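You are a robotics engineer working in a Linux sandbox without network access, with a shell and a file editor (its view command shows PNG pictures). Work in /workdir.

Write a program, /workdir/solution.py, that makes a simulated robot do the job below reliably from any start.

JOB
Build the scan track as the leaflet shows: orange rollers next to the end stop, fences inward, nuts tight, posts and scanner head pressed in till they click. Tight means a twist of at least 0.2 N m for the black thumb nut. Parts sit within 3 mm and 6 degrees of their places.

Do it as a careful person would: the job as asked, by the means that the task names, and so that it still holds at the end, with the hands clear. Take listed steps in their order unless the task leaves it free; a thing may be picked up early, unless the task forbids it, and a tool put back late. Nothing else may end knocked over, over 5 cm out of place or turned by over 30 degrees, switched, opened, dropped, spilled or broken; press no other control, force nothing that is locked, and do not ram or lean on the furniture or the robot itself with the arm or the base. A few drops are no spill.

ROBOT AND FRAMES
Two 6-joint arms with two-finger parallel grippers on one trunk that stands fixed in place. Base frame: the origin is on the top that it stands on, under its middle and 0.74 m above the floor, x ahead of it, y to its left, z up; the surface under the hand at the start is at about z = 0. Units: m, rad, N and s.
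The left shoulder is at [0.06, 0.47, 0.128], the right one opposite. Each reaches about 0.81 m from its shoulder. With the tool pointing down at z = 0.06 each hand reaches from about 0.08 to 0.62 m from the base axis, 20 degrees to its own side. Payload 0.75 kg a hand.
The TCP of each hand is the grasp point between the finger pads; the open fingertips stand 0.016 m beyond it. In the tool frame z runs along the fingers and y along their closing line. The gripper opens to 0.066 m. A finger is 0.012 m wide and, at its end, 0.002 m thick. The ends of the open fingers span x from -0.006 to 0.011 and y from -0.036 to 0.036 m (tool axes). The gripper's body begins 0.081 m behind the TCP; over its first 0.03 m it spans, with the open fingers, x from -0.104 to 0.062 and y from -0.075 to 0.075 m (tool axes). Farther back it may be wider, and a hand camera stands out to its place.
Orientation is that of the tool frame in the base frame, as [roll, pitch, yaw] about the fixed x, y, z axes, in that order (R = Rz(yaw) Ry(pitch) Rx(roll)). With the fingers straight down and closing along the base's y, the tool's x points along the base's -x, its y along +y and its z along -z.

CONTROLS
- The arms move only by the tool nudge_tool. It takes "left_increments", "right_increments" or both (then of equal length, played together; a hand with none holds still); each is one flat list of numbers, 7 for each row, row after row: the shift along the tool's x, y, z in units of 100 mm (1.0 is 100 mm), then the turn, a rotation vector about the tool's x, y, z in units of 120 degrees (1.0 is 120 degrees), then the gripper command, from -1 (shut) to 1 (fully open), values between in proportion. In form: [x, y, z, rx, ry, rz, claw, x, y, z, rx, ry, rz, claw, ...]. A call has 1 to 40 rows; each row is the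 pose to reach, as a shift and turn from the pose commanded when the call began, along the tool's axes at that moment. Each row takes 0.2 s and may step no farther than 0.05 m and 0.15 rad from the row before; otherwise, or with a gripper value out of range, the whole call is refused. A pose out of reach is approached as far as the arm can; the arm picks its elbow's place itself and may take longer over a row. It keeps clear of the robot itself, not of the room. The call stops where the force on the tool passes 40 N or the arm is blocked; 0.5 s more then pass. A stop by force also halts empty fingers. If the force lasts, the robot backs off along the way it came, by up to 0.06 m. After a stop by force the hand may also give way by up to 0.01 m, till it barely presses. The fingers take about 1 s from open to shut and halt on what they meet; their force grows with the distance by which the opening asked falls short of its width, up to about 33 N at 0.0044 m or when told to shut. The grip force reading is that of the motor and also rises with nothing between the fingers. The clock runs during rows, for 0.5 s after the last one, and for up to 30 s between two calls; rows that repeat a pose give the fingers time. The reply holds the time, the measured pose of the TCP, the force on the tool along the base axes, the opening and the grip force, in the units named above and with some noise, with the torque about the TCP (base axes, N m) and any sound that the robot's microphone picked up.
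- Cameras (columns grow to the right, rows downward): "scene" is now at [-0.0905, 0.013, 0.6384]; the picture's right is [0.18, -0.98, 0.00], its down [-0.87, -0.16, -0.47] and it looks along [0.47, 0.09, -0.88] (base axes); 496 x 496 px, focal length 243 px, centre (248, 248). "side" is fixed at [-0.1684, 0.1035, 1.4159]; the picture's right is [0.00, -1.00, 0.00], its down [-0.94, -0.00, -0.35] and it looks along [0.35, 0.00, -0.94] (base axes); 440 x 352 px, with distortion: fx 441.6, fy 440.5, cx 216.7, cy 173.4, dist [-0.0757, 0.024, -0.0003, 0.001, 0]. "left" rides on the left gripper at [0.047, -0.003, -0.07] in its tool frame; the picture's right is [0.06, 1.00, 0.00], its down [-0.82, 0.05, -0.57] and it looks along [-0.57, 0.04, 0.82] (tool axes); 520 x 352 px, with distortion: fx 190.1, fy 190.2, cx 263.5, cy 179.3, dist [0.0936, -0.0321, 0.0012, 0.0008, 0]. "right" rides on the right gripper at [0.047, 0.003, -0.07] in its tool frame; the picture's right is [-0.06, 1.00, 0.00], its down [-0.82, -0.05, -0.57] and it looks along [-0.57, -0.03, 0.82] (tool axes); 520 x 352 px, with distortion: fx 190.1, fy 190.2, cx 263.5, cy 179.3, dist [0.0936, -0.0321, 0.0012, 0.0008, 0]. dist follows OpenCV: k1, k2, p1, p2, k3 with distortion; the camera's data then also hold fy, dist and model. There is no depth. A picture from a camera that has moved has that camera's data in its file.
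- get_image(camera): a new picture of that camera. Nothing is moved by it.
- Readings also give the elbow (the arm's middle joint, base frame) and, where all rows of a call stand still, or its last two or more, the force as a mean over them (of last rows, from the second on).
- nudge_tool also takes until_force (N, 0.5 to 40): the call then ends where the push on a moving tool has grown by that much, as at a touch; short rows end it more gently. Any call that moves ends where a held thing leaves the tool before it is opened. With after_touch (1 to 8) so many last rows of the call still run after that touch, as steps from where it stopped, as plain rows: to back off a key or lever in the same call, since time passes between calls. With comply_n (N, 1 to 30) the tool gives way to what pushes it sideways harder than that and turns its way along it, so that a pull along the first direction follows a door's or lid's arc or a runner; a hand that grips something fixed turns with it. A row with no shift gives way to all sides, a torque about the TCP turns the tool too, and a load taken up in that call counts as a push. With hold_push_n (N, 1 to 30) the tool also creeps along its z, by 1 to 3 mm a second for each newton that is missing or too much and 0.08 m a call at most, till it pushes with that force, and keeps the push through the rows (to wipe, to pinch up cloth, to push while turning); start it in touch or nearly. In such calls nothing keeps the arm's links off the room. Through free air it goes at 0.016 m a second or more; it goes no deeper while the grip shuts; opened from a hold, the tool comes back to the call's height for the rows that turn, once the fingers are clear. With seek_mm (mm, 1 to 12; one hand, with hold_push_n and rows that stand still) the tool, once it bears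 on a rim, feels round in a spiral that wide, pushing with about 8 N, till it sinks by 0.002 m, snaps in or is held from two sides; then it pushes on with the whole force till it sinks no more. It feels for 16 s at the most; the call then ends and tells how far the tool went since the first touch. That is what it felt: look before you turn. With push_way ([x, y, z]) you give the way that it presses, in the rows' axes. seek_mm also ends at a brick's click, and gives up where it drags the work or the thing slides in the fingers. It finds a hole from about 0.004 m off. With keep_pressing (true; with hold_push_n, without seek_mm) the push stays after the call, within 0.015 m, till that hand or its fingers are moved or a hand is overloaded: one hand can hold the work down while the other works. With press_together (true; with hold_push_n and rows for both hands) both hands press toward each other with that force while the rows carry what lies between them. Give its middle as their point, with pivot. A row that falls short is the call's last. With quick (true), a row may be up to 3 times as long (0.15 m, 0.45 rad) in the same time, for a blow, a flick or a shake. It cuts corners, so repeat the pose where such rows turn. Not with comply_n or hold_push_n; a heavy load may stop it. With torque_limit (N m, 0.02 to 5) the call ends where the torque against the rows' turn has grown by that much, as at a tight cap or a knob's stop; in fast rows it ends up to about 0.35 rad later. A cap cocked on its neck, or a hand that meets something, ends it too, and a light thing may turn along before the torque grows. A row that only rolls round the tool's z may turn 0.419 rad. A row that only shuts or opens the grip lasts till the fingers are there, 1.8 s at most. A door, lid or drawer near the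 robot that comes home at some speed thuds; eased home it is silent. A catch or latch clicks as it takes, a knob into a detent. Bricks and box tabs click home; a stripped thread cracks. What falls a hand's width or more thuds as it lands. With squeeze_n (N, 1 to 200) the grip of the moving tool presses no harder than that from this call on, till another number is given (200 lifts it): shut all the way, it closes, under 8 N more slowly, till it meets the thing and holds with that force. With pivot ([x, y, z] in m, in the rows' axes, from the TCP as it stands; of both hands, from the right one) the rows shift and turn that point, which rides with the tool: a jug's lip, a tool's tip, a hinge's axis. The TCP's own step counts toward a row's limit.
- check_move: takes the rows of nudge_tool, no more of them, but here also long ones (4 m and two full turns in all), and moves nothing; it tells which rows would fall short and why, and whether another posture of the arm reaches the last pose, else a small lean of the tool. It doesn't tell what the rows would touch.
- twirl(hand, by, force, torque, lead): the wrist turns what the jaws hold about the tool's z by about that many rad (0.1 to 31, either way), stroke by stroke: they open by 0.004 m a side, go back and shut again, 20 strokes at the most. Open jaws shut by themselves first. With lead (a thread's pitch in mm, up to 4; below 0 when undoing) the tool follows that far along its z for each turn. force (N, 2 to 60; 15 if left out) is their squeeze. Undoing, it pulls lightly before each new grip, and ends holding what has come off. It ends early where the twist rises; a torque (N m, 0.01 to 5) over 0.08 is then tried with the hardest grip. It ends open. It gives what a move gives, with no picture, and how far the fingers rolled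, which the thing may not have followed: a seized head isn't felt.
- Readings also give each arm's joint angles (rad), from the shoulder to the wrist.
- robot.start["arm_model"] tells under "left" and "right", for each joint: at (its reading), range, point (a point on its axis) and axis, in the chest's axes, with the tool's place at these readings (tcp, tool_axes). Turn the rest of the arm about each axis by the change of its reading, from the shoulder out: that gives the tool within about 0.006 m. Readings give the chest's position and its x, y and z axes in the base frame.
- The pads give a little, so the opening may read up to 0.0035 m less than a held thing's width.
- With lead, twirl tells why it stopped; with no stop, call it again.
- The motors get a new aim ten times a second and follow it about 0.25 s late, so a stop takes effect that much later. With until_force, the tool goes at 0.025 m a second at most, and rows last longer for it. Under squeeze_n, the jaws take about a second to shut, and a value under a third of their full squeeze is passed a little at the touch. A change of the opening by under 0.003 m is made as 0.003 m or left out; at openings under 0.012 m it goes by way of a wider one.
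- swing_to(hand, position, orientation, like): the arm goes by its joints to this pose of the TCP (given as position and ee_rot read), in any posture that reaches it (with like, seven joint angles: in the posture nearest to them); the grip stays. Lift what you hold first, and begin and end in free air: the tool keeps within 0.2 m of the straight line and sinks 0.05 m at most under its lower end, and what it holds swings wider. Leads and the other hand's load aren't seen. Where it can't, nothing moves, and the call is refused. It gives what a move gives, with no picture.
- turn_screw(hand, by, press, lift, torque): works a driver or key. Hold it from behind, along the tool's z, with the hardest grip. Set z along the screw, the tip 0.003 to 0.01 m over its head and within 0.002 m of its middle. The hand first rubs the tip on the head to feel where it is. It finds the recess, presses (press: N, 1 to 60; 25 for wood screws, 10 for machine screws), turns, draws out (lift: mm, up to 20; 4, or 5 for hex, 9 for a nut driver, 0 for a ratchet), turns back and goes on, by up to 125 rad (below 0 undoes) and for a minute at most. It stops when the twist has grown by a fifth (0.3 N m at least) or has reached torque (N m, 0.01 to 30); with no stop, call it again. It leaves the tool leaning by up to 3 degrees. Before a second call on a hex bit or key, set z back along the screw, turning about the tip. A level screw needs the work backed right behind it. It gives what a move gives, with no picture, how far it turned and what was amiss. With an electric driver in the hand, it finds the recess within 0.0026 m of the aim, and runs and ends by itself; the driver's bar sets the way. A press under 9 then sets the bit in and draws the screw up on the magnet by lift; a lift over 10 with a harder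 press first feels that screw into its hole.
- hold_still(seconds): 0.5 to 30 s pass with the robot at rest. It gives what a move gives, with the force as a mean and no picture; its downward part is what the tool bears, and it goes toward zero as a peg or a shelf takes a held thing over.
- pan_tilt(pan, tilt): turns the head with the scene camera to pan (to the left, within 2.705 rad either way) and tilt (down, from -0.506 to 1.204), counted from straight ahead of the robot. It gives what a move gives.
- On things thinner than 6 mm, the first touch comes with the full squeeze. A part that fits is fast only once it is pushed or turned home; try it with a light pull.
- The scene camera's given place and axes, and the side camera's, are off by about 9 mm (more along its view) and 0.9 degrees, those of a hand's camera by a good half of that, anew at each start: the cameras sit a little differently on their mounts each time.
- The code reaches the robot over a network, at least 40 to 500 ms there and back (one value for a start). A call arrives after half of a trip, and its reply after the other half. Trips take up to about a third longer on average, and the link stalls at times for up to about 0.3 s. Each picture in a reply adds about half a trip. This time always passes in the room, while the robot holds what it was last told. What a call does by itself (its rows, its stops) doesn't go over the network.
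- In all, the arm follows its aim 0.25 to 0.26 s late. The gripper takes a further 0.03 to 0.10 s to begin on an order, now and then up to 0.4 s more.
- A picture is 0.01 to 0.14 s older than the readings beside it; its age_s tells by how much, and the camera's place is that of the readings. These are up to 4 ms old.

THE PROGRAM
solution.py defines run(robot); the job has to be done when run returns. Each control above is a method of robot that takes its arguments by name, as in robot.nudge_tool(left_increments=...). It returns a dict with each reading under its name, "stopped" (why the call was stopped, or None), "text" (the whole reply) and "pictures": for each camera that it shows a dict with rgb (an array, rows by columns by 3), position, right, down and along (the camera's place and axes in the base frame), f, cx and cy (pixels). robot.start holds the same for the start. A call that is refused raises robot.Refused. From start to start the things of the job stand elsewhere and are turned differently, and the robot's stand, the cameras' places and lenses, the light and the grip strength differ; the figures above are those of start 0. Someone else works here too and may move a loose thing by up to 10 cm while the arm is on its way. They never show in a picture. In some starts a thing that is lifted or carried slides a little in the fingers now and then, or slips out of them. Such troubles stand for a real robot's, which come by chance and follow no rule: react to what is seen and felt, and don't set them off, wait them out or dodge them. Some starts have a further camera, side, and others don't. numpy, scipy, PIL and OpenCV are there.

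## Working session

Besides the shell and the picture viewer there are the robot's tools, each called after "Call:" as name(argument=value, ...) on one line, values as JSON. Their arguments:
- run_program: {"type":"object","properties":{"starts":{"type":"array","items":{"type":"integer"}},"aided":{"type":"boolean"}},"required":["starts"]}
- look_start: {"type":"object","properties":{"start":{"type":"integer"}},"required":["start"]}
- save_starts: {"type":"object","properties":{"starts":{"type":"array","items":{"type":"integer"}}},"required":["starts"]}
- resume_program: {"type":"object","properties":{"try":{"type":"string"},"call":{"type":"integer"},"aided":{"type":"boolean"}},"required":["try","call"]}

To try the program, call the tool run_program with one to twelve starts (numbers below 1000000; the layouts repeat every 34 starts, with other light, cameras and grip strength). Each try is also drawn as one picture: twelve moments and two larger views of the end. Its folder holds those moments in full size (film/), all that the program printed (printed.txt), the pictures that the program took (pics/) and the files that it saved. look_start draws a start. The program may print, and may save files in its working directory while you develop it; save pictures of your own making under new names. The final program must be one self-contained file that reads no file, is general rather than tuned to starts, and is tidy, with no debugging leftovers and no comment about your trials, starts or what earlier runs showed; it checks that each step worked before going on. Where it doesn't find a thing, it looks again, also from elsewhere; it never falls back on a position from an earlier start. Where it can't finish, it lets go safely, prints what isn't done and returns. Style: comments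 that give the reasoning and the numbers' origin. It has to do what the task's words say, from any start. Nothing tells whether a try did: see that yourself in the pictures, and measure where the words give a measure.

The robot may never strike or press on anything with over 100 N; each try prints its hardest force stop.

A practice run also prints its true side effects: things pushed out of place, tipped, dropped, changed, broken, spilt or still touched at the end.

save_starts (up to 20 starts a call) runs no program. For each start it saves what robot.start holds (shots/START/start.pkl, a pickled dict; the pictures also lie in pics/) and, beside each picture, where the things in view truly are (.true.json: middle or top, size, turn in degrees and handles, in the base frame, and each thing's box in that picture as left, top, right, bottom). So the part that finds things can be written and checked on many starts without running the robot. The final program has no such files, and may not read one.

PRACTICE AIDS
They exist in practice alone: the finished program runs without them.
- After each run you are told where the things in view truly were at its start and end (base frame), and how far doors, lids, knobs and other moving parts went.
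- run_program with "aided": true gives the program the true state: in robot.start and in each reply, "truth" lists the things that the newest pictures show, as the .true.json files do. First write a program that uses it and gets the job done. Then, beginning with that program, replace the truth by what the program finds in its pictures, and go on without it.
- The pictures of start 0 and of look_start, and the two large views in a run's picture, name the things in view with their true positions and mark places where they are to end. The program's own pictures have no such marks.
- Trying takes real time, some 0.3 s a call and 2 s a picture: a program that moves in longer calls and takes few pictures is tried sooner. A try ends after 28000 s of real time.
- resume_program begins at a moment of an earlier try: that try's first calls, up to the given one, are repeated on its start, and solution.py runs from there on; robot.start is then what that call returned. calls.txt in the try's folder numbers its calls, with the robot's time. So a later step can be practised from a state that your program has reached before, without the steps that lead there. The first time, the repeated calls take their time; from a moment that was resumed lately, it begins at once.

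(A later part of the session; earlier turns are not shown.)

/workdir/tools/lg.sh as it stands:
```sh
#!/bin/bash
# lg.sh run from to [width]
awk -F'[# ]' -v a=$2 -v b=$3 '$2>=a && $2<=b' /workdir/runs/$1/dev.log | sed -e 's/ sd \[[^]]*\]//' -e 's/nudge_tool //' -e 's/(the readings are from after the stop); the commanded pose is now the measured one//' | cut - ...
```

Call:
run_program(starts=[211,220,228,237,236,206,204,208,209,216,218,223])

```text
start 211: the program ran to its end; ended at 1762 s after 1096 calls; force stops 0; side effects: none; picture: runs/031_start211/film.png
truly, at the start (base frame, m): track frame middle [0.333, 0.011, 0.03], turned -92.0 degrees; steel roller middle [0.278, 0.29, 0.024], turned 180.0 degrees; steel roller middle [0.368, 0.29, 0.024], turned 0.0 degrees; steel roller middle [0.416, 0.29, 0.024], turned 180.0 degrees; steel roller middle [0.506, 0.29, 0.024], turned 0.0 degrees; steel roller middle [0.554, 0.29, 0.024], turned 180.0 degrees; brake roller middle [0.322, 0.29, 0.024], turned 0.0 degrees; brake roller middle [0.46, 0.29, 0.024], turned 0.0 degrees; end stop middle [0.594, -0.391, 0.033], turned 17.0 degrees; guide rail middle [0.499, 0.014, 0.015], turned -94.0 degrees; guide rail middle [0.552, -0.001, 0.015], turned -90.0 degrees; arch beam middle [0.403, -0.39, 0.008], turned -96.0 degrees; black thumb nut middle [0.109, -0.146, 0.007], turned 18.0 degrees; black thumb nut middle [0.112, -0.323, 0.007], turned -17.0 degrees; black thumb nut middle [0.343, -0.219, 0.007], turned -132.0 degrees; black thumb nut middle [0.21, -0.257, 0.007], turned -153.0 degrees
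truly, at the end (base frame, m): track frame middle [0.334, 0.011, 0.03], turned -92.0 degrees; steel roller middle [0.337, 0.122, 0.038], turned -91.0 degrees; steel roller middle [0.335, 0.074, 0.038], turned 88.0 degrees; steel roller middle [0.337, 0.171, 0.038], turned -92.0 degrees; steel roller middle [0.334, 0.027, 0.038], turned 88.0 degrees; steel roller middle [0.332, -0.021, 0.038], turned -92.0 degrees; brake roller middle [0.331, -0.07, 0.038], turned 88.0 degrees; brake roller middle [0.329, -0.118, 0.038], turned -92.0 degrees; end stop middle [0.329, -0.157, 0.04], turned 88.0 degrees; guide rail middle [0.258, 0.028, 0.06], turned -92.0 degrees; guide rail middle [0.41, 0.025, 0.06], turned 88.0 degrees; arch beam middle [0.335, 0.027, 0.155], turned -2.0 degrees; black thumb nut middle [0.414, 0.144, 0.058], turned 93.0 degrees; black thumb nut middle [0.262, 0.149, 0.058], turned -17.0 degrees; black thumb nut middle [0.406, -0.096, 0.058], turned -167.0 degrees; black thumb nut middle [0.254, -0.091, 0.058], turned -16.0 degrees
the fingers missed the post's pin; trying again
the scan track is built

start 220: the program ran to its end; ended at 1583 s after 952 calls; force stops 0; side effects: none; picture: runs/031_start220/film.png
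truly, at the start (base frame, m): track frame middle [0.36, 0.159, 0.03], turned -89.0 degrees; steel roller middle [0.278, 0.44, 0.024], turned -180.0 degrees; steel roller middle [0.368, 0.44, 0.024], turned 0.0 degrees; steel roller middle [0.416, 0.44, 0.024], turned -180.0 degrees; steel roller middle [0.506, 0.44, 0.024], turned 0.0 degrees; steel roller middle [0.554, 0.44, 0.024], turned -180.0 degrees; brake roller middle [0.322, 0.44, 0.024], turned 0.0 degrees; brake roller middle [0.46, 0.44, 0.024], turned 0.0 degrees; end stop middle [0.542, -0.194, 0.033], turned 16.0 degrees; guide rail middle [0.521, 0.152, 0.015], turned -90.0 degrees; guide rail middle [0.566, 0.155, 0.015], turned -90.0 degrees; arch beam middle [0.405, -0.222, 0.008], turned -91.0 degrees; black thumb nut middle [0.159, -0.003, 0.007], turned 71.0 degrees; black thumb nut middle [0.171, -0.126, 0.007], turned -157.0 degrees; black thumb nut middle [0.251, -0.071, 0.007], turned 53.0 degrees; black thumb nut middle [0.205, -0.2, 0.007], turned -72.0 degrees
truly, at the end (base frame, m): track frame middle [0.359, 0.16, 0.03], turned -89.0 degrees; steel roller middle [0.358, 0.175, 0.038], turned 91.0 degrees; steel roller middle [0.358, 0.27, 0.038], turned -89.0 degrees; steel roller middle [0.356, 0.319, 0.038], turned 91.0 degrees; steel roller middle [0.358, 0.222, 0.038], turned -89.0 degrees; steel roller middle [0.361, 0.126, 0.038], turned 91.0 degrees; brake roller middle [0.362, 0.03, 0.038], turned -89.0 degrees; brake roller middle [0.36, 0.079, 0.038], turned -89.0 degrees; end stop middle [0.362, -0.01, 0.04], turned 91.0 degrees; guide rail middle [0.283, 0.174, 0.06], turned -89.0 degrees; guide rail middle [0.434, 0.176, 0.06], turned 91.0 degrees; arch beam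 middle [0.36, 0.176, 0.155], turned 1.0 degrees; black thumb nut middle [0.433, 0.296, 0.058], turned -135.0 degrees; black thumb nut middle [0.285, 0.053, 0.058], turned -103.0 degrees; black thumb nut middle [0.281, 0.293, 0.058], turned 85.0 degrees; black thumb nut middle [0.437, 0.056, 0.058], turned -116.0 degrees
the rail is not where it was; trying again
the scan track is built

start 228: the program ran to its end; ended at 1775 s after 989 calls; force stops 0; side effects: none; picture: runs/031_start228/film.png
truly, at the start (base frame, m): track frame middle [0.349, 0.151, 0.03], turned -93.0 degrees; steel roller middle [0.278, 0.44, 0.024], turned 180.0 degrees; steel roller middle [0.368, 0.44, 0.024], turned 0.0 degrees; steel roller middle [0.416, 0.44, 0.024], turned 180.0 degrees; steel roller middle [0.506, 0.44, 0.024], turned 0.0 degrees; steel roller middle [0.554, 0.44, 0.024], turned 180.0 degrees; brake roller middle [0.322, 0.44, 0.024], turned 0.0 degrees; brake roller middle [0.46, 0.44, 0.024], turned 0.0 degrees; end stop middle [0.629, -0.15, 0.033], turned -119.0 degrees; guide rail middle [0.526, 0.184, 0.015], turned -90.0 degrees; guide rail middle [0.566, 0.155, 0.015], turned -90.0 degrees; arch beam middle [0.537, -0.344, 0.008], turned 8.0 degrees; black thumb nut middle [0.182, -0.094, 0.007], turned 164.0 degrees; black thumb nut middle [0.124, -0.204, 0.007], turned 16.0 degrees; black thumb nut middle [0.303, -0.087, 0.007], turned 90.0 degrees; black thumb nut middle [0.326, -0.17, 0.007], turned -101.0 degrees
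truly, at the end (base frame, m): track frame middle [0.349, 0.151, 0.03], turned -93.0 degrees; steel roller middle [0.35, 0.166, 0.038], turned -93.0 degrees; steel roller middle [0.352, 0.214, 0.038], turned 87.0 degrees; steel roller middle [0.354, 0.262, 0.038], turned -92.0 degrees; steel roller middle [0.357, 0.31, 0.038], turned 87.0 degrees; steel roller middle [0.348, 0.118, 0.038], turned -93.0 degrees; brake roller middle [0.345, 0.071, 0.038], turned 88.0 degrees; brake roller middle [0.343, 0.022, 0.038], turned 87.0 degrees; end stop middle [0.342, -0.017, 0.04], turned -93.0 degrees; guide rail middle [0.274, 0.169, 0.06], turned -93.0 degrees; guide rail middle [0.426, 0.162, 0.06], turned 87.0 degrees; arch beam middle [0.351, 0.167, 0.155], turned 178.0 degrees; black thumb nut middle [0.431, 0.283, 0.058], turned -171.0 degrees; black thumb nut middle [0.279, 0.29, 0.058], turned 1.0 degrees; black thumb nut middle [0.42, 0.043, 0.058], turned -151.0 degrees; black thumb nut middle [0.268, 0.05, 0.058], turned 137.0 degrees
the rail is not where it was; trying again
the scan track is built

start 237: the program ran to its end; ended at 1977 s after 1044 calls; force stops 1, the hardest at 40 N; side effects: none; picture: runs/031_start237/film.png
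truly, at the start (base frame, m): track frame middle [0.312, 0.104, 0.03], turned -86.0 degrees; steel roller middle [0.278, 0.39, 0.024], turned 180.0 degrees; steel roller middle [0.368, 0.39, 0.024], turned 0.0 degrees; steel roller middle [0.416, 0.39, 0.024], turned 180.0 degrees; steel roller middle [0.506, 0.39, 0.024], turned 0.0 degrees; steel roller middle [0.554, 0.39, 0.024], turned 180.0 degrees; brake roller middle [0.322, 0.39, 0.024], turned 0.0 degrees; brake roller middle [0.46, 0.39, 0.024], turned 0.0 degrees; end stop middle [0.598, -0.254, 0.033], turned 10.0 degrees; guide rail middle [0.496, 0.121, 0.015], turned -83.0 degrees; guide rail middle [0.564, 0.118, 0.015], turned -90.0 degrees; arch beam middle [0.387, -0.227, 0.008], turned -85.0 degrees; black thumb nut middle [0.216, -0.133, 0.007], turned -117.0 degrees; black thumb nut middle [0.142, -0.174, 0.007], turned -73.0 degrees; black thumb nut middle [0.27, -0.156, 0.007], turned 116.0 degrees; black thumb nut middle [0.237, -0.22, 0.007], turned -68.0 degrees
truly, at the end (base frame, m): track frame middle [0.312, 0.105, 0.03], turned -86.0 degrees; steel roller middle [0.314, 0.072, 0.038], turned -86.0 degrees; steel roller middle [0.311, 0.12, 0.038], turned 94.0 degrees; steel roller middle [0.307, 0.167, 0.038], turned -86.0 degrees; steel roller middle [0.304, 0.216, 0.038], turned 94.0 degrees; steel roller middle [0.302, 0.264, 0.038], turned -86.0 degrees; brake roller middle [0.318, 0.025, 0.038], turned 94.0 degrees; brake roller middle [0.321, -0.024, 0.038], turned 94.0 degrees; end stop middle [0.322, -0.063, 0.04], turned -86.0 degrees; guide rail middle [0.235, 0.115, 0.06], turned -86.0 degrees; guide rail middle [0.387, 0.125, 0.06], turned 94.0 degrees; arch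 beam middle [0.312, 0.121, 0.155], turned 4.0 degrees; black thumb nut middle [0.395, 0.005, 0.058], turned -50.0 degrees; black thumb nut middle [0.228, 0.235, 0.058], turned 127.0 degrees; black thumb nut middle [0.379, 0.245, 0.058], turned -119.0 degrees; black thumb nut middle [0.243, -0.004, 0.058], turned 149.0 degrees
the end stop is not where it was; trying again
the scan track is built

start 236: the program ran to its end; ended at 1662 s after 1041 calls; force stops 0; side effects: none; picture: runs/031_start236/film.png
truly, at the start (base frame, m): track frame middle [0.35, -0.06, 0.03], turned -90.0 degrees; steel roller middle [0.278, 0.24, 0.024], turned -180.0 degrees; steel roller middle [0.368, 0.24, 0.024], turned 0.0 degrees; steel roller middle [0.416, 0.24, 0.024], turned -180.0 degrees; steel roller middle [0.506, 0.24, 0.024], turned 0.0 degrees; steel roller middle [0.554, 0.24, 0.024], turned -180.0 degrees; brake roller middle [0.322, 0.24, 0.024], turned 0.0 degrees; brake roller middle [0.46, 0.24, 0.024], turned 0.0 degrees; end stop middle [0.682, -0.401, 0.033], turned -29.0 degrees; guide rail middle [0.51, -0.083, 0.015], turned -91.0 degrees; guide rail middle [0.559, -0.024, 0.015], turned -90.0 degrees; arch beam middle [0.399, -0.383, 0.008], turned -86.0 degrees; black thumb nut middle [0.179, -0.18, 0.007], turned -78.0 degrees; black thumb nut middle [0.243, -0.29, 0.007], turned 10.0 degrees; black thumb nut middle [0.298, -0.344, 0.007], turned 110.0 degrees; black thumb nut middle [0.192, -0.361, 0.007], turned -57.0 degrees
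truly, at the end (base frame, m): track frame middle [0.35, -0.06, 0.03], turned -90.0 degrees; steel roller middle [0.35, -0.092, 0.038], turned -90.0 degrees; steel roller middle [0.349, 0.099, 0.038], turned 90.0 degrees; steel roller middle [0.35, 0.052, 0.038], turned -90.0 degrees; steel roller middle [0.351, 0.003, 0.038], turned 90.0 degrees; steel roller middle [0.35, -0.045, 0.038], turned -90.0 degrees; brake roller middle [0.349, -0.141, 0.038], turned -90.0 degrees; brake roller middle [0.352, -0.189, 0.038], turned -90.0 degrees; end stop middle [0.351, -0.228, 0.04], turned -90.0 degrees; guide rail middle [0.274, -0.044, 0.06], turned -90.0 degrees; guide rail middle [0.426, -0.044, 0.06], turned 90.0 degrees; arch beam middle [0.351, -0.045, 0.155], turned -180.0 degrees; black thumb nut middle [0.426, 0.076, 0.058], turned 130.0 degrees; black thumb nut middle [0.426, -0.164, 0.058], turned -132.0 degrees; black thumb nut middle [0.274, 0.075, 0.058], turned -176.0 degrees; black thumb nut middle [0.274, -0.165, 0.058], turned 79.0 degrees
the scan track is built

start 206: the program ran to its end; ended at 1799 s after 993 calls; force stops 0; side effects: none; picture: runs/031_start206/film.png
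truly, at the start (base frame, m): track frame middle [0.331, -0.05, 0.03], turned -98.0 degrees; steel roller middle [0.278, 0.24, 0.024], turned -180.0 degrees; steel roller middle [0.368, 0.24, 0.024], turned 0.0 degrees; steel roller middle [0.416, 0.24, 0.024], turned -180.0 degrees; steel roller middle [0.506, 0.24, 0.024], turned 0.0 degrees; steel roller middle [0.554, 0.24, 0.024], turned -180.0 degrees; brake roller middle [0.322, 0.24, 0.024], turned 0.0 degrees; brake roller middle [0.46, 0.24, 0.024], turned 0.0 degrees; end stop middle [0.615, -0.461, 0.033], turned 4.0 degrees; guide rail middle [0.519, -0.088, 0.015], turned -91.0 degrees; guide rail middle [0.566, -0.045, 0.015], turned -90.0 degrees; arch beam middle [0.413, -0.557, 0.008], turned 173.0 degrees; black thumb nut middle [0.223, -0.307, 0.007], turned 161.0 degrees; black thumb nut middle [0.391, -0.366, 0.007], turned 98.0 degrees; black thumb nut middle [0.32, -0.311, 0.007], turned 74.0 degrees; black thumb nut middle [0.292, -0.388, 0.007], turned 78.0 degrees
truly, at the end (base frame, m): track frame middle [0.327, -0.052, 0.03], turned -99.0 degrees; steel roller middle [0.344, 0.059, 0.038], turned -99.0 degrees; steel roller middle [0.353, 0.106, 0.038], turned 81.0 degrees; steel roller middle [0.337, 0.011, 0.038], turned -99.0 degrees; steel roller middle [0.323, -0.084, 0.038], turned 81.0 degrees; steel roller middle [0.331, -0.037, 0.038], turned -99.0 degrees; brake roller middle [0.313, -0.131, 0.038], turned 81.0 degrees; brake roller middle [0.308, -0.178, 0.038], turned -99.0 degrees; end stop middle [0.301, -0.218, 0.04], turned 81.0 degrees; guide rail middle [0.254, -0.023, 0.06], turned -99.0 degrees; guide rail middle [0.405, -0.049, 0.06], turned 81.0 degrees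; arch beam middle [0.33, -0.037, 0.155], turned 171.0 degrees; black thumb nut middle [0.424, 0.069, 0.058], turned -61.0 degrees; black thumb nut middle [0.236, -0.143, 0.058], turned -71.0 degrees; black thumb nut middle [0.274, 0.094, 0.058], turned 6.0 degrees; black thumb nut middle [0.386, -0.167, 0.058], turned 104.0 degrees
the scan track is built

start 204: the program ran to its end; ended at 1729 s after 977 calls; force stops 0; side effects: none; picture: runs/031_start204/film.png
truly, at the start (base frame, m): track frame middle [0.235, 0.196, 0.03], turned -180.0 degrees; steel roller middle [0.278, 0.44, 0.024], turned 180.0 degrees; steel roller middle [0.368, 0.44, 0.024], turned 0.0 degrees; steel roller middle [0.416, 0.44, 0.024], turned 180.0 degrees; steel roller middle [0.506, 0.44, 0.024], turned 0.0 degrees; steel roller middle [0.554, 0.44, 0.024], turned 180.0 degrees; brake roller middle [0.322, 0.44, 0.024], turned 0.0 degrees; brake roller middle [0.46, 0.44, 0.024], turned 0.0 degrees; end stop middle [0.573, -0.184, 0.033], turned -1.0 degrees; guide rail middle [0.469, 0.107, 0.015], turned -86.0 degrees; guide rail middle [0.529, 0.113, 0.015], turned -88.0 degrees; arch beam middle [0.406, -0.198, 0.008], turned -84.0 degrees; black thumb nut middle [0.207, -0.054, 0.007], turned -62.0 degrees; black thumb nut middle [0.205, -0.135, 0.007], turned 141.0 degrees; black thumb nut middle [0.348, -0.028, 0.007], turned 139.0 degrees; black thumb nut middle [0.267, -0.176, 0.007], turned 81.0 degrees
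truly, at the end (base frame, m): track frame middle [0.235, 0.196, 0.03], turned -180.0 degrees; steel roller middle [0.297, 0.196, 0.038], turned -180.0 degrees; steel roller middle [0.201, 0.196, 0.038], turned 0.0 degrees; steel roller middle [0.249, 0.196, 0.038], turned -180.0 degrees; steel roller middle [0.345, 0.197, 0.038], turned 0.0 degrees; steel roller middle [0.393, 0.197, 0.038], turned -180.0 degrees; brake roller middle [0.154, 0.195, 0.038], turned 0.0 degrees; brake roller middle [0.105, 0.196, 0.038], turned 0.0 degrees; end stop middle [0.065, 0.197, 0.04], turned 0.0 degrees; guide rail middle [0.25, 0.273, 0.06], turned -180.0 degrees; guide rail middle [0.25, 0.12, 0.06], turned 0.0 degrees; arch beam middle [0.249, 0.196, 0.155], turned 90.0 degrees; black thumb nut middle [0.369, 0.273, 0.058], turned -156.0 degrees; black thumb nut middle [0.13, 0.12, 0.058], turned -129.0 degrees; black thumb nut middle [0.129, 0.272, 0.058], turned 123.0 degrees; black thumb nut middle [0.37, 0.121, 0.058], turned -104.0 degrees
the end stop is not where it was; trying again
the scan track is built

start 208: the program ran to its end; ended at 1877 s after 1006 calls; force stops 0; side effects: none; picture: runs/031_start208/film.png
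truly, at the start (base frame, m): track frame middle [0.358, -0.012, 0.03], turned -89.0 degrees; steel roller middle [0.278, 0.29, 0.024], turned -180.0 degrees; steel roller middle [0.368, 0.29, 0.024], turned 0.0 degrees; steel roller middle [0.416, 0.29, 0.024], turned -180.0 degrees; steel roller middle [0.506, 0.29, 0.024], turned 0.0 degrees; steel roller middle [0.554, 0.29, 0.024], turned -180.0 degrees; brake roller middle [0.322, 0.29, 0.024], turned 0.0 degrees; brake roller middle [0.46, 0.29, 0.024], turned 0.0 degrees; end stop middle [0.547, -0.315, 0.033], turned 172.0 degrees; guide rail middle [0.521, -0.019, 0.015], turned -91.0 degrees; guide rail middle [0.566, 0.005, 0.015], turned -90.0 degrees; arch beam middle [0.451, -0.472, 0.008], turned -9.0 degrees; black thumb nut middle [0.157, -0.149, 0.007], turned 22.0 degrees; black thumb nut middle [0.166, -0.258, 0.007], turned 58.0 degrees; black thumb nut middle [0.355, -0.235, 0.007], turned -77.0 degrees; black thumb nut middle [0.227, -0.365, 0.007], turned -131.0 degrees
truly, at the end (base frame, m): track frame middle [0.358, -0.012, 0.03], turned -89.0 degrees; steel roller middle [0.357, 0.099, 0.038], turned -89.0 degrees; steel roller middle [0.358, 0.051, 0.038], turned 91.0 degrees; steel roller middle [0.356, 0.147, 0.038], turned -89.0 degrees; steel roller middle [0.358, 0.003, 0.038], turned -89.0 degrees; steel roller middle [0.359, -0.045, 0.038], turned 91.0 degrees; brake roller middle [0.361, -0.141, 0.038], turned -89.0 degrees; brake roller middle [0.36, -0.093, 0.038], turned 91.0 degrees; end stop middle [0.36, -0.18, 0.04], turned 91.0 degrees; guide rail middle [0.282, 0.003, 0.06], turned -89.0 degrees; guide rail middle [0.433, 0.004, 0.06], turned 91.0 degrees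; arch beam middle [0.357, 0.003, 0.155], turned -179.0 degrees; black thumb nut middle [0.28, 0.122, 0.058], turned 51.0 degrees; black thumb nut middle [0.283, -0.118, 0.058], turned -93.0 degrees; black thumb nut middle [0.435, -0.116, 0.058], turned -31.0 degrees; black thumb nut middle [0.432, 0.124, 0.058], turned 173.0 degrees
the scan track is built

start 209: the program ran to its end; ended at 2041 s after 1284 calls; force stops 0; side effects: none; picture: runs/031_start209/film.png
truly, at the start (base frame, m): track frame middle [0.35, 0.04, 0.03], turned -90.0 degrees; steel roller middle [0.278, 0.34, 0.024], turned -180.0 degrees; steel roller middle [0.368, 0.34, 0.024], turned 0.0 degrees; steel roller middle [0.416, 0.34, 0.024], turned -180.0 degrees; steel roller middle [0.506, 0.34, 0.024], turned 0.0 degrees; steel roller middle [0.554, 0.34, 0.024], turned -180.0 degrees; brake roller middle [0.322, 0.34, 0.024], turned 0.0 degrees; brake roller middle [0.46, 0.34, 0.024], turned 0.0 degrees; end stop middle [0.6, -0.375, 0.033], turned 15.0 degrees; guide rail middle [0.148, 0.118, 0.015], turned -90.0 degrees; guide rail middle [0.555, 0.056, 0.015], turned -89.0 degrees; arch beam middle [0.408, -0.332, 0.008], turned -86.0 degrees; black thumb nut middle [0.13, -0.139, 0.007], turned -37.0 degrees; black thumb nut middle [0.187, -0.291, 0.007], turned -126.0 degrees; black thumb nut middle [0.234, -0.213, 0.007], turned 111.0 degrees; black thumb nut middle [0.345, -0.185, 0.007], turned 27.0 degrees
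truly, at the end (base frame, m): track frame middle [0.35, 0.04, 0.03], turned -90.0 degrees; steel roller middle [0.35, 0.199, 0.038], turned -90.0 degrees; steel roller middle [0.349, 0.151, 0.038], turned -90.0 degrees; steel roller middle [0.351, 0.007, 0.038], turned 90.0 degrees; steel roller middle [0.351, 0.055, 0.038], turned -90.0 degrees; steel roller middle [0.349, 0.103, 0.038], turned 90.0 degrees; brake roller middle [0.35, -0.088, 0.038], turned -90.0 degrees; brake roller middle [0.351, -0.041, 0.038], turned 90.0 degrees; end stop middle [0.351, -0.129, 0.04], turned 90.0 degrees; guide rail middle [0.427, 0.055, 0.06], turned 90.0 degrees; guide rail middle [0.274, 0.056, 0.06], turned -90.0 degrees; arch beam middle [0.349, 0.056, 0.155], turned -180.0 degrees; black thumb nut middle [0.426, -0.064, 0.058], turned 179.0 degrees; black thumb nut middle [0.273, 0.175, 0.058], turned -173.0 degrees; black thumb nut middle [0.274, -0.065, 0.058], turned -123.0 degrees; black thumb nut middle [0.425, 0.176, 0.058], turned 128.0 degrees
the steel roller is not where it was; trying again
no hand can reach the steel roller as needed; trying again
the steel roller is not where it was; trying again
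the steel roller is not where it was; trying again
the scan track is built

start 216: the program ran to its end; ended at 2493 s after 1210 calls; force stops 0; side effects: none; picture: runs/031_start216/film.png
truly, at the start (base frame, m): track frame middle [0.23, 0.007, 0.03], turned -94.0 degrees; steel roller middle [0.178, 0.29, 0.024], turned 180.0 degrees; steel roller middle [0.268, 0.29, 0.024], turned 0.0 degrees; steel roller middle [0.316, 0.29, 0.024], turned 180.0 degrees; steel roller middle [0.406, 0.29, 0.024], turned 0.0 degrees; steel roller middle [0.454, 0.29, 0.024], turned 180.0 degrees; brake roller middle [0.222, 0.29, 0.024], turned 0.0 degrees; brake roller middle [0.36, 0.29, 0.024], turned 0.0 degrees; end stop middle [0.501, -0.331, 0.033], turned -3.0 degrees; guide rail middle [0.412, 0.0, 0.015], turned -93.0 degrees; guide rail middle [0.466, 0.005, 0.015], turned -90.0 degrees; arch beam middle [0.294, -0.394, 0.008], turned -95.0 degrees; black thumb nut middle [0.025, -0.204, 0.007], turned -66.0 degrees; black thumb nut middle [-0.002, -0.32, 0.007], turned 159.0 degrees; black thumb nut middle [0.199, -0.291, 0.007], turned 73.0 degrees; black thumb nut middle [0.175, -0.369, 0.007], turned 19.0 degrees
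truly, at the end (base frame, m): track frame middle [0.229, 0.006, 0.03], turned -95.0 degrees; steel roller middle [0.235, 0.069, 0.038], turned -95.0 degrees; steel roller middle [0.239, 0.117, 0.038], turned 85.0 degrees; steel roller middle [0.226, -0.026, 0.038], turned -95.0 degrees; steel roller middle [0.242, 0.165, 0.038], turned 86.0 degrees; steel roller middle [0.231, 0.021, 0.038], turned -94.0 degrees; brake roller middle [0.218, -0.122, 0.038], turned -95.0 degrees; brake roller middle [0.222, -0.074, 0.038], turned 85.0 degrees; end stop middle [0.217, -0.162, 0.04], turned 86.0 degrees; guide rail middle [0.154, 0.027, 0.06], turned -94.0 degrees; guide rail middle [0.306, 0.014, 0.06], turned 86.0 degrees; arch beam middle [0.294, -0.394, 0.008], turned -95.0 degrees; black thumb nut middle [0.164, 0.147, 0.058], turned -179.0 degrees; black thumb nut middle [0.296, -0.104, 0.058], turned -126.0 degrees; black thumb nut middle [0.316, 0.135, 0.058], turned -5.0 degrees; black thumb nut middle [0.265, -0.102, 0.049], turned -7.0 degrees
the nut has left the fingers; trying again
no hand can reach the nut as needed; trying again
the nut is not where it was; trying again
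no hand can reach the nut as needed; trying again
no hand can reach the nut as needed; trying again
the nut was not found; trying again
the nut was not found; trying again
stopped: no hand can reach the nut as needed. Not done: nut, post, post, beam, scanner head

start 218: the program ran to its end; ended at 1602 s after 1035 calls; force stops 0; side effects: none; picture: runs/031_start218/film.png
truly, at the start (base frame, m): track frame middle [0.346, -0.039, 0.03], turned -92.0 degrees; steel roller middle [0.278, 0.24, 0.024], turned 180.0 degrees; steel roller middle [0.368, 0.24, 0.024], turned 0.0 degrees; steel roller middle [0.416, 0.24, 0.024], turned 180.0 degrees; steel roller middle [0.506, 0.24, 0.024], turned 0.0 degrees; steel roller middle [0.554, 0.24, 0.024], turned 180.0 degrees; brake roller middle [0.322, 0.24, 0.024], turned 0.0 degrees; brake roller middle [0.46, 0.24, 0.024], turned 0.0 degrees; end stop middle [0.586, -0.369, 0.033], turned -38.0 degrees; guide rail middle [0.525, -0.024, 0.015], turned -89.0 degrees; guide rail middle [0.566, -0.045, 0.015], turned -90.0 degrees; arch beam middle [0.362, -0.533, 0.008], turned -1.0 degrees; black thumb nut middle [0.07, -0.134, 0.007], turned 27.0 degrees; black thumb nut middle [0.201, -0.371, 0.007], turned -36.0 degrees; black thumb nut middle [0.335, -0.283, 0.007], turned 62.0 degrees; black thumb nut middle [0.217, -0.272, 0.007], turned 153.0 degrees
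truly, at the end (base frame, m): track frame middle [0.347, -0.039, 0.03], turned -92.0 degrees; steel roller middle [0.352, 0.12, 0.038], turned -92.0 degrees; steel roller middle [0.35, 0.024, 0.038], turned 88.0 degrees; steel roller middle [0.349, 0.072, 0.038], turned -92.0 degrees; steel roller middle [0.345, -0.072, 0.038], turned 88.0 degrees; steel roller middle [0.346, -0.024, 0.038], turned -92.0 degrees; brake roller middle [0.345, -0.12, 0.038], turned -92.0 degrees; brake roller middle [0.344, -0.168, 0.038], turned -91.0 degrees; end stop middle [0.341, -0.208, 0.04], turned -92.0 degrees; guide rail middle [0.272, -0.021, 0.06], turned -92.0 degrees; guide rail middle [0.424, -0.025, 0.06], turned 88.0 degrees; arch beam middle [0.348, -0.023, 0.155], turned 178.0 degrees; black thumb nut middle [0.42, -0.146, 0.058], turned 24.0 degrees; black thumb nut middle [0.268, -0.142, 0.058], turned -18.0 degrees; black thumb nut middle [0.427, 0.094, 0.058], turned 163.0 degrees; black thumb nut middle [0.275, 0.098, 0.058], turned -153.0 degrees
the scan track is built

start 223: the program ran to its end; ended at 1884 s after 978 calls; force stops 0; side effects: none; picture: runs/031_start223/film.png
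truly, at the start (base frame, m): track frame middle [0.197, 0.223, 0.03], turned 13.0 degrees; steel roller middle [0.228, 0.49, 0.024], turned 180.0 degrees; steel roller middle [0.318, 0.49, 0.024], turned 0.0 degrees; steel roller middle [0.366, 0.49, 0.024], turned 180.0 degrees; steel roller middle [0.456, 0.49, 0.024], turned 0.0 degrees; steel roller middle [0.504, 0.49, 0.024], turned 180.0 degrees; brake roller middle [0.272, 0.49, 0.024], turned 0.0 degrees; brake roller middle [0.41, 0.49, 0.024], turned 0.0 degrees; end stop middle [0.56, -0.127, 0.033], turned 31.0 degrees; guide rail middle [0.464, 0.208, 0.015], turned -91.0 degrees; guide rail middle [0.516, 0.205, 0.015], turned -90.0 degrees; arch beam middle [0.359, -0.107, 0.008], turned -94.0 degrees; black thumb nut middle [0.199, -0.055, 0.007], turned 9.0 degrees; black thumb nut middle [0.098, -0.056, 0.007], turned -180.0 degrees; black thumb nut middle [0.293, -0.027, 0.007], turned -31.0 degrees; black thumb nut middle [0.289, -0.175, 0.007], turned -31.0 degrees
truly, at the end (base frame, m): track frame middle [0.195, 0.228, 0.03], turned 13.0 degrees; steel roller middle [0.227, 0.236, 0.038], turned 13.0 degrees; steel roller middle [0.087, 0.202, 0.038], turned -167.0 degrees; steel roller middle [0.134, 0.213, 0.038], turned 13.0 degrees; steel roller middle [0.181, 0.223, 0.038], turned -167.0 degrees; steel roller middle [0.041, 0.191, 0.038], turned 13.0 degrees; brake roller middle [0.274, 0.246, 0.038], turned -167.0 degrees; brake roller middle [0.321, 0.257, 0.038], turned -167.0 degrees; end stop middle [0.36, 0.265, 0.04], turned 13.0 degrees; guide rail middle [0.163, 0.298, 0.06], turned -166.0 degrees; guide rail middle [0.199, 0.15, 0.06], turned 13.0 degrees; arch beam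 middle [0.181, 0.223, 0.155], turned 103.0 degrees; black thumb nut middle [0.046, 0.271, 0.058], turned -131.0 degrees; black thumb nut middle [0.315, 0.178, 0.058], turned -141.0 degrees; black thumb nut middle [0.28, 0.326, 0.058], turned 65.0 degrees; black thumb nut middle [0.081, 0.123, 0.058], turned 144.0 degrees
the nut is not where it was; trying again
the scan track is built
```

```bash
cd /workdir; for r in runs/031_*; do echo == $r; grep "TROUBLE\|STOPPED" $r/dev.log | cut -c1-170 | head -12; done
```

```text
== runs/031_start204
#265 TROUBLE the end stop is not where it was
#437 STOPPED nudge_tool stopped in row 5 (left hand): the torque grew by the amount asked; the commanded pose is now the measured one
#525 STOPPED nudge_tool stopped in row 5 (left hand): the torque grew by the amount asked; the commanded pose is now the measured one
#636 STOPPED nudge_tool stopped in row 4 (left hand): the torque grew by the amount asked; the commanded pose is now the measured one
#749 STOPPED nudge_tool stopped in row 7 (left hand): the torque grew by the amount asked; the commanded pose is now the measured one
== runs/031_start206
#507 STOPPED nudge_tool stopped in row 3 (left hand): the torque grew by the amount asked; the commanded pose is now the measured one
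#624 STOPPED nudge_tool stopped in row 4 (left hand): the torque grew by the amount asked; the commanded pose is now the measured one
#720 STOPPED nudge_tool stopped in row 31 (right hand): the torque grew by the amount asked; the commanded pose is now the measured one
#811 STOPPED nudge_tool stopped in row 7 (right hand): the torque grew by the amount asked; the commanded pose is now the measured one
== runs/031_start208
#510 STOPPED nudge_tool stopped in row 7 (left hand): the torque grew by the amount asked; the commanded pose is now the measured one
#628 STOPPED nudge_tool stopped in row 5 (left hand): the torque grew by the amount asked; the commanded pose is now the measured one
#732 STOPPED nudge_tool stopped in row 9 (right hand): the torque grew by the amount asked; the commanded pose is now the measured one
#818 STOPPED nudge_tool stopped in row 7 (right hand): the torque grew by the amount asked; the commanded pose is now the measured one
== runs/031_start209
#83 TROUBLE the steel roller is not where it was
#209 TROUBLE no hand can reach the steel roller as needed
#221 TROUBLE the steel roller is not where it was
#230 TROUBLE the steel roller is not where it was
#598 STOPPED nudge_tool stopped in row 8 (left hand): the torque grew by the amount asked; the commanded pose is now the measured one
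#718 STOPPED nudge_tool stopped in row 10 (left hand): the torque grew by the amount asked; the commanded pose is now the measured one
#863 STOPPED nudge_tool stopped in row 28 (right hand): the torque grew by the amount asked; the commanded pose is now the measured one
#959 STOPPED nudge_tool stopped in row 7 (right hand): the torque grew by the amount asked; the commanded pose is now the measured one
== runs/031_start211
#566 STOPPED nudge_tool stopped in row 7 (left hand): the torque grew by the amount asked; the commanded pose is now the measured one
#679 STOPPED nudge_tool stopped in row 6 (left hand): the torque grew by the amount asked; the commanded pose is now the measured one
#695 STOPPED nudge_tool stopped in row 3 (left hand): the torque grew by the amount asked; the commanded pose is now the measured one
#788 STOPPED nudge_tool stopped in row 21 (right hand): the torque grew by the amount asked; the commanded pose is now the measured one
#877 STOPPED nudge_tool stopped in row 11 (right hand): the torque grew by the amount asked; the commanded pose is now the measured one
#990 TROUBLE the fingers missed the post's pin
== runs/031_start216
#480 STOPPED nudge_tool stopped in row 6 (left hand): the torque grew by the amount asked; the commanded pose is now the measured one
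#596 STOPPED nudge_tool stopped in row 8 (left hand): the torque grew by the amount asked; the commanded pose is now the measured one
#641 STOPPED nudge_tool stopped in row 2 (right hand): the held thing left the tool; the commanded pose is now the measured one
#641 TROUBLE the nut has left the fingers
#760 STOPPED nudge_tool stopped in row 7 (right hand): the torque grew by the amount asked; the commanded pose is now the measured one
#768 TROUBLE no hand can reach the nut as needed
#790 TROUBLE the nut is not where it was
#818 TROUBLE no hand can reach the nut as needed
#833 TROUBLE no hand can reach the nut as needed
#1018 TROUBLE the nut was not found
#1188 TROUBLE the nut was not found
#1209 TROUBLE no hand can reach the nut as needed
== runs/031_start218
#512 STOPPED nudge_tool stopped in row 8 (left hand): the torque grew by the amount asked; the commanded pose is now the measured one
#628 STOPPED nudge_tool stopped in row 6 (left hand): the torque grew by the amount asked; the commanded pose is now the measured one
#644 STOPPED nudge_tool stopped in row 3 (left hand): the torque grew by the amount asked; the commanded pose is now the measured one
#738 STOPPED nudge_tool stopped in row 9 (right hand): the torque grew by the amount asked; the commanded pose is now the measured one
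#829 STOPPED nudge_tool stopped in row 21 (right hand): the torque grew by the amount asked; the commanded pose is now the measured one
== runs/031_start220
#333 TROUBLE the rail is not where it was
#446 STOPPED nudge_tool stopped in row 4 (left hand): the torque grew by the amount asked; the commanded pose is now the measured one
#494 STOPPED nudge_tool stopped in row 2 (left hand): the held thing left the tool; the commanded pose is now the measured one
#533 STOPPED nudge_tool stopped in row 3 (left hand): the torque grew by the amount asked; the commanded pose is now the measured one
#651 STOPPED nudge_tool stopped in row 5 (left hand): the torque grew by the amount asked; the commanded pose is now the measured one
#738 STOPPED nudge_tool stopped in row 33 (left hand): the torque grew by the amount asked; the commanded pose is now the measured one
== runs/031_start223
#471 STOPPED nudge_tool stopped in row 6 (left hand): the torque grew by the amount asked; the commanded pose is now the measured one
#486 TROUBLE the nut is not where it was
#574 STOPPED nudge_tool stopped in row 6 (left hand): the torque grew by the amount asked; the commanded pose is now the measured one
#674 STOPPED nudge_tool stopped in row 8 (left hand): the torque grew by the amount asked; the commanded pose is now the measured one
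#790 STOPPED nudge_tool stopped in row 7 (left hand): the torque grew by the amount asked; the commanded pose is now the measured one
== runs/031_start228
#338 TROUBLE the rail is not where it was
#449 STOPPED nudge_tool stopped in row 8 (left hand): the torque grew by the amount asked; the commanded pose is now the measured one
#561 STOPPED nudge_tool stopped in row 17 (left hand): the torque grew by the amount asked; the commanded pose is now the measured one
#679 STOPPED nudge_tool stopped in row 8 (left hand): the torque grew by the amount asked; the commanded pose is now the measured one
#773 STOPPED nudge_tool stopped in row 4 (left hand): the torque grew by the amount asked; the commanded pose is now the measured one
== runs/031_start236
#545 STOPPED nudge_tool stopped in row 7 (left hand): the torque grew by the amount asked; the commanded pose is now the measured one
#663 STOPPED nudge_tool stopped in row 4 (left hand): the torque grew by the amount asked; the commanded pose is now the measured one
#755 STOPPED nudge_tool stopped in row 5 (right hand): the torque grew by the amount asked; the commanded pose is now the measured one
#844 STOPPED nudge_tool stopped in row 5 (right hand): the torque grew by the amount asked; the commanded pose is now the measured one
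== runs/031_start237
#277 TROUBLE the end stop is not where it was
#478 STOPPED nudge_tool stopped in row 5 (left hand): the torque grew by the amount asked; the commanded pose is now the measured one
#592 STOPPED nudge_tool stopped in row 6 (left hand): the torque grew by the amount asked; the commanded pose is now the measured one
#701 STOPPED nudge_tool stopped in row 22 (left hand): the torque grew by the amount asked; the commanded pose is now the measured one
#731 STOPPED nudge_tool stopped in row 2 (right hand): the force on the tool passed its limit at 40 N (the readings are from after the stop); the commanded pose is now th
#797 STOPPED nudge_tool stopped in row 7 (left hand): the torque grew by the amount asked; the commanded pose is now the measured one
```

View /workdir/runs/031_start216/film.png

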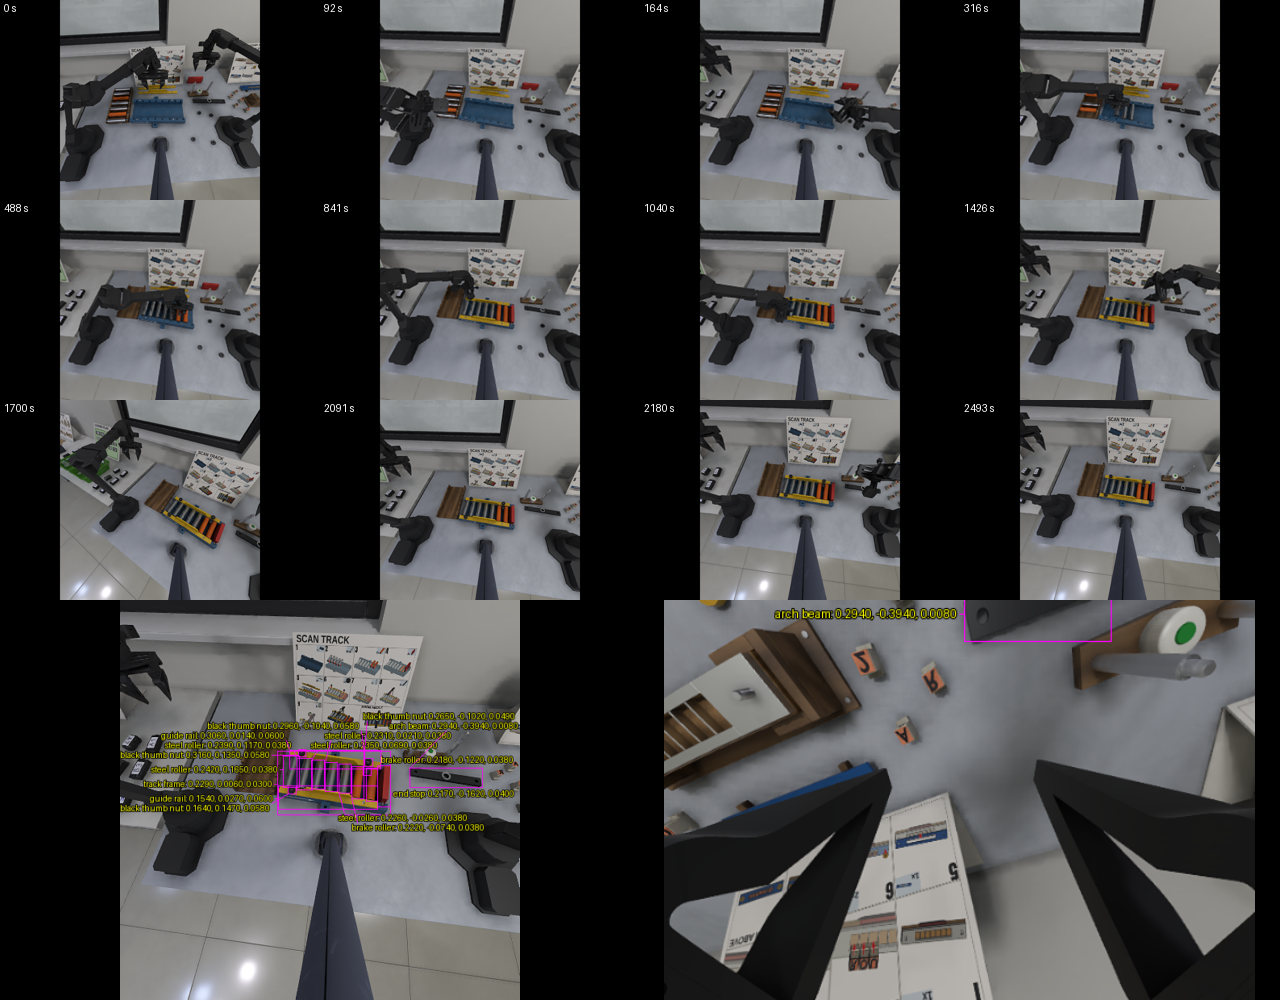

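```bash
cd /workdir && tools/lg.sh runs/031_start216 618 660 190; echo ......; tools/lg.sh runs/031_start216 764 835 170 | grep -v "fit frame\|fit rail" | head -50
```

```text
......awk: fatal: cannot open file `/workdir/runs/runs/031_start216/dev.log' for reading: No such file or directory
awk: fatal: cannot open file `/workdir/runs/runs/031_start216/dev.log' for reading: No such file or directory
```

```bash
cd /workdir && tools/lg.sh runs/031_start220 486 500 190; echo ...; tools/lg.sh runs/031_start237 715 740 190
```

```text
...awk: fatal: cannot open file `/workdir/runs/runs/031_start220/dev.log' for reading: No such file or directory
awk: fatal: cannot open file `/workdir/runs/runs/031_start237/dev.log' for reading: No such file or directory
```

```bash
cd /workdir && tools/lg.sh 031_start216 618 660 190; echo ......; tools/lg.sh 031_start216 764 835 170 | grep -v "fit frame\|fit rail" | head -50
```

```text
#618   pick 0 [0.39 0.59 0.02] [ 0.7 -0.3  2. ]
#618   misfit 293.0 -51.4
#619   closed 25.0 31.0 [-0.2 0.3 0.3|0.1 0.1 -0.1] [ 0.77 -0.25  2.65]
#620   lifted 25.0 [-0.6  0.5 -2.5]
#623   fit frame (230.1 6.7 4.6|yaw -94.2 tilt 0.0) moved [0.1 -0.3 -0.2|-0.0 -0.0 -0.1] score 0.44 [0.44 0.54 0.51] col 0.14
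#623   fit nut (302.2 -103.4 77.3|yaw 175.6 tilt 0.9) moved [-0.8 -0.1 1.2|-0.0 0.8 0.0] score 0.65 [0.65 0.66 0.62] col 0.70
#624   down 17.5 [-0.6  -0.62 11.69] [ 0.3 -0.3  1.2]
#627   down 12.5 [-2.02 -1.64  9.71] [ 2.9  3.1 -0.9]
#628   down 8.5 [-1.51 -0.78  8.34] [-0.3  0.   2.2]
#629   down 4.5 [-1.04 -0.41  8.15] [-1.1 -0.7  7.2]
#630   down 0.5 [-0.72 -0.07  8.26] [-2.9 -2.9 13.9]
#632   first turn 4.89 [-0.6 -0.8 -0.4] 0.06
#633   pull 3 2.1 [ 0.6  1.5 -2.6]
#634   pull 6 4.3 [ 1.   1.1 -2.5]
#638   fit frame (229.8 6.3 4.6|yaw -94.3 tilt 0.0) moved [0.4 -0.3 -0.0|0.0 -0.0 -0.2] score 0.44 [0.44 0.54 0.49] col 0.18
#638   fit nut (299.5 -105.2 75.2|yaw 175.3 tilt 2.3) moved [4.3 -0.2 0.9|0.1 1.9 0.0] score 0.52 [0.52 0.67 0.55] col 0.75
#639   down 17.5 [-0.55 -1.65 18.13] [-2.5 -3.8 -1.1]
#640   down 12.5 [ 0.62 -0.01 12.99] [-0.9 -1.1  1.4]
#641 STOPPED stopped in row 2 (right hand): the held thing left the tool; the commanded pose is now the measured one
#641 TROUBLE the nut has left the fingers
#649   fit nut (172.3 -377.8 9.2|yaw -81.3 tilt 1.2) moved [7.9 -4.7 9.7|-0.3 1.2 0.0] score 0.04 [0.04 0.04 0.03] col 0.00
#649   detect nut 2
#649   detect nut 2 (264.6 -101.9 41.1|yaw 137.4 tilt 2.5) 0.40 col 0.92 (183.5 -91.8 15.2|yaw 155.3 tilt 3.7) 0.26 col 0.66
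#652   fit nut (263.4 -100.6 40.7|yaw 137.5 tilt 2.9) moved [1.7 -0.1 -0.4|0.6 -0.4 0.1] score 0.27 [0.27 0.37 0.29] col 0.72
#655   fit nut (173.3 -90.1 7.6|yaw 155.3 tilt 4.0) moved [9.7 3.0 -8.0|-1.1 1.0 0.0] score 0.36 [0.39 0.36 0.29] col 0.76
#658   fit nut (158.6 -376.6 5.6|yaw -79.7 tilt 0.2) moved [4.6 -18.1 6.2|0.2 0.0 1.6] score 0.00 [0. 0. 0.] col 0.10
#658   detect nut 2 (-12.7 41.1 -0.5|yaw 14.2 tilt 0.0) 0.26 col 0.51
......
#764   tighten -1.871 0.43 23.0 0.2
#768 CHECKPOINT nut real 1992 s
#768 TROUBLE no hand can reach the nut as needed
#772   fit nut (264.3 -103.2 27.9|yaw -48.0 tilt 2.7) moved [-1.2 -3.0 -1.1|0.7 -0.4 0.0] score 0.29 [0.29 0.36 0.3 ] col 0.95
#772   detect nut 2 (-54.8 49.4 -0.3|yaw -111.5 tilt 0.0) 0.21 col 0.60 (1.3 30.2 -0.4|yaw -163.8 tilt 0.0) 0.22 col 0.58
#777   fit nut (-47.0 44.2 0.5|yaw -111.5 tilt 0.0) moved [2.0 9.1 0.8|-0.0 0.0 -0.0] score 0.08 [0.08 0.2  0.13] col 0.00
#780   fit nut (7.7 19.0 0.3|yaw -163.8 tilt 0.1) moved [-3.1 12.5 0.6|-0.0 0.0 0.0] score 0.24 [0.26 0.24 0.26] col 0.30
#780   detect nut 2 (263.8 -101.2 53.6|yaw 72.8 tilt 1.8) 0.43 col 0.68 (258.3 -50.0 18.4|yaw 52.6 tilt 2.5) 0.26 col 0.65
#785   fit nut (267.5 -104.0 49.8|yaw 72.8 tilt 1.6) moved [-1.4 -4.3 -3.9|-0.8 -1.8 -0.0] score 0.47 [0.49 0.47 0.43] col 0.80
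#785 PLAN nut right cost 9.1 final True (268.3 -103.2 69.8|yaw -152.2 tilt 178.4) (144.5 -93.1 70.8|yaw 10.7 tilt 179.9)
#788   fit nut (264.9 -103.9 42.9|yaw 72.6 tilt 3.9) moved [-0.7 2.7 -6.9|-2.4 0.8 -0.1] score 0.27 [0.29 0.27 0.26] col 0.63
#788   fit nut (264.9 -103.9 42.9|yaw 72.6 tilt 3.9) moved [-0.7 2.7 -6.9|-2.4 0.8 -0.1] score 0.27 [0.29 0.27 0.26] col 0.63
#790   fit nut (265.9 -103.2 46.4|yaw 72.5 tilt 8.1) moved [0.9 -1.0 3.5|-4.1 0.5 -0.0] score 0.25 [0.25 0.28 0.27] col 0.72
#790   fit nut (265.9 -103.2 46.4|yaw 72.5 tilt 8.1) moved [0.9 -1.0 3.5|-4.1 0.5 -0.0] score 0.25 [0.25 0.28 0.27] col 0.72
#790 TROUBLE the nut is not where it was
#793   fit nut (263.4 -101.9 40.2|yaw 72.6 tilt 2.9) moved [1.5 2.2 -2.5|1.0 -0.2 -0.0] score 0.43 [0.43 0.47 0.32] col 0.89
#796   fit nut (260.5 -100.5 39.5|yaw 72.7 tilt 2.9) moved [0.5 3.2 -0.5|0.0 -0.8 0.0] score 0.26 [0.41 0.26 0.3 ] col 0.85
#796   detect nut 2 (133.0 398.8 -0.1|yaw 68.8 tilt 0.0) 0.22 col 0.70
#801   fit nut (130.8 412.2 -1.2|yaw 68.8 tilt 0.0) moved [11.7 6.8 -1.1|0.0 0.0 0.0] score 0.13 [0.13 0.2  0.29] col 0.37
#801   detect nut 2 (262.0 -100.7 24.1|yaw 109.3 tilt 2.1) 0.45 col 0.92 (183.2 -43.1 20.6|yaw -98.7 tilt 1.1) 0.29 col 0.69
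#806   fit nut (265.5 -103.2 27.7|yaw 109.3 tilt 2.9) moved [-3.5 -2.4 3.7|0.8 0.0 0.0] score 0.29 [0.32 0.29 0.31] col 0.76
#809   fit nut (181.8 -45.0 20.4|yaw -98.7 tilt 1.0) moved [2.0 -1.1 -0.1|0.2 -0.2 0.0] score 0.25 [0.31 0.25 0.26] col 0.71
#812   fit nut (263.4 -101.8 40.6|yaw 72.6 tilt 3.2) moved [1.5 2.2 -2.1|0.7 -0.4 -0.0] score 0.32 [0.32 0.38 0.32] col 0.43
#812   detect nut 2
#812   detect nut 2 (261.3 -101.2 37.5|yaw 165.7 tilt 5.9) 0.41 col 0.67
#815   fit nut (264.7 -103.0 45.8|yaw 72.6 tilt 3.9) moved [0.8 0.3 2.9|0.1 0.1 0.0] score 0.32 [0.45 0.32 0.31] col 0.73
#818   fit nut (266.4 -101.6 43.8|yaw 72.5 tilt 3.9) moved [1.9 -1.1 -2.0|-0.1 -0.3 -0.1] score 0.36 [0.36 0.37 0.33] col 0.43
#818 TROUBLE no hand can reach the nut as needed
#821   fit nut (263.1 -101.1 41.2|yaw 72.5 tilt 2.9) moved [-0.5 3.4 -2.4|1.0 -0.4 -0.0] score 0.34 [0.34 0.34 0.32] col 0.64
#821   detect nut 2
#821   detect nut 2 (260.2 -103.8 20.9|yaw 12.7 tilt 2.4) 0.41 col 0.65 (275.1 -51.7 25.5|yaw 113.1 tilt 1.3) 0.33 col 0.74
#824   fit nut (267.4 -101.6 27.1|yaw 12.7 tilt 2.9) moved [7.2 0.5 6.6|-0.4 0.5 -0.0] score 0.23 [0.23 0.33 0.24] col 0.59
#827   fit nut (285.0 -54.9 41.4|yaw 113.1 tilt 3.5) moved [-6.7 -7.6 16.2|2.1 -0.9 0.0] score 0.32 [0.32 0.32 0.3 ] col -0.02
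#830   fit nut (264.5 -101.6 43.8|yaw 72.5 tilt 3.6) moved [-0.6 1.8 0.1|0.3 -0.3 -0.0] score 0.38 [0.39 0.38 0.32] col 0.46
#833   fit nut (265.2 -102.4 43.6|yaw 72.5 tilt 4.1) moved [-0.5 -0.9 -0.2|-0.4 -0.3 -0.0] score 0.39 [0.45 0.39 0.39] col 0.91
#833 TROUBLE no hand can reach the nut as needed
```

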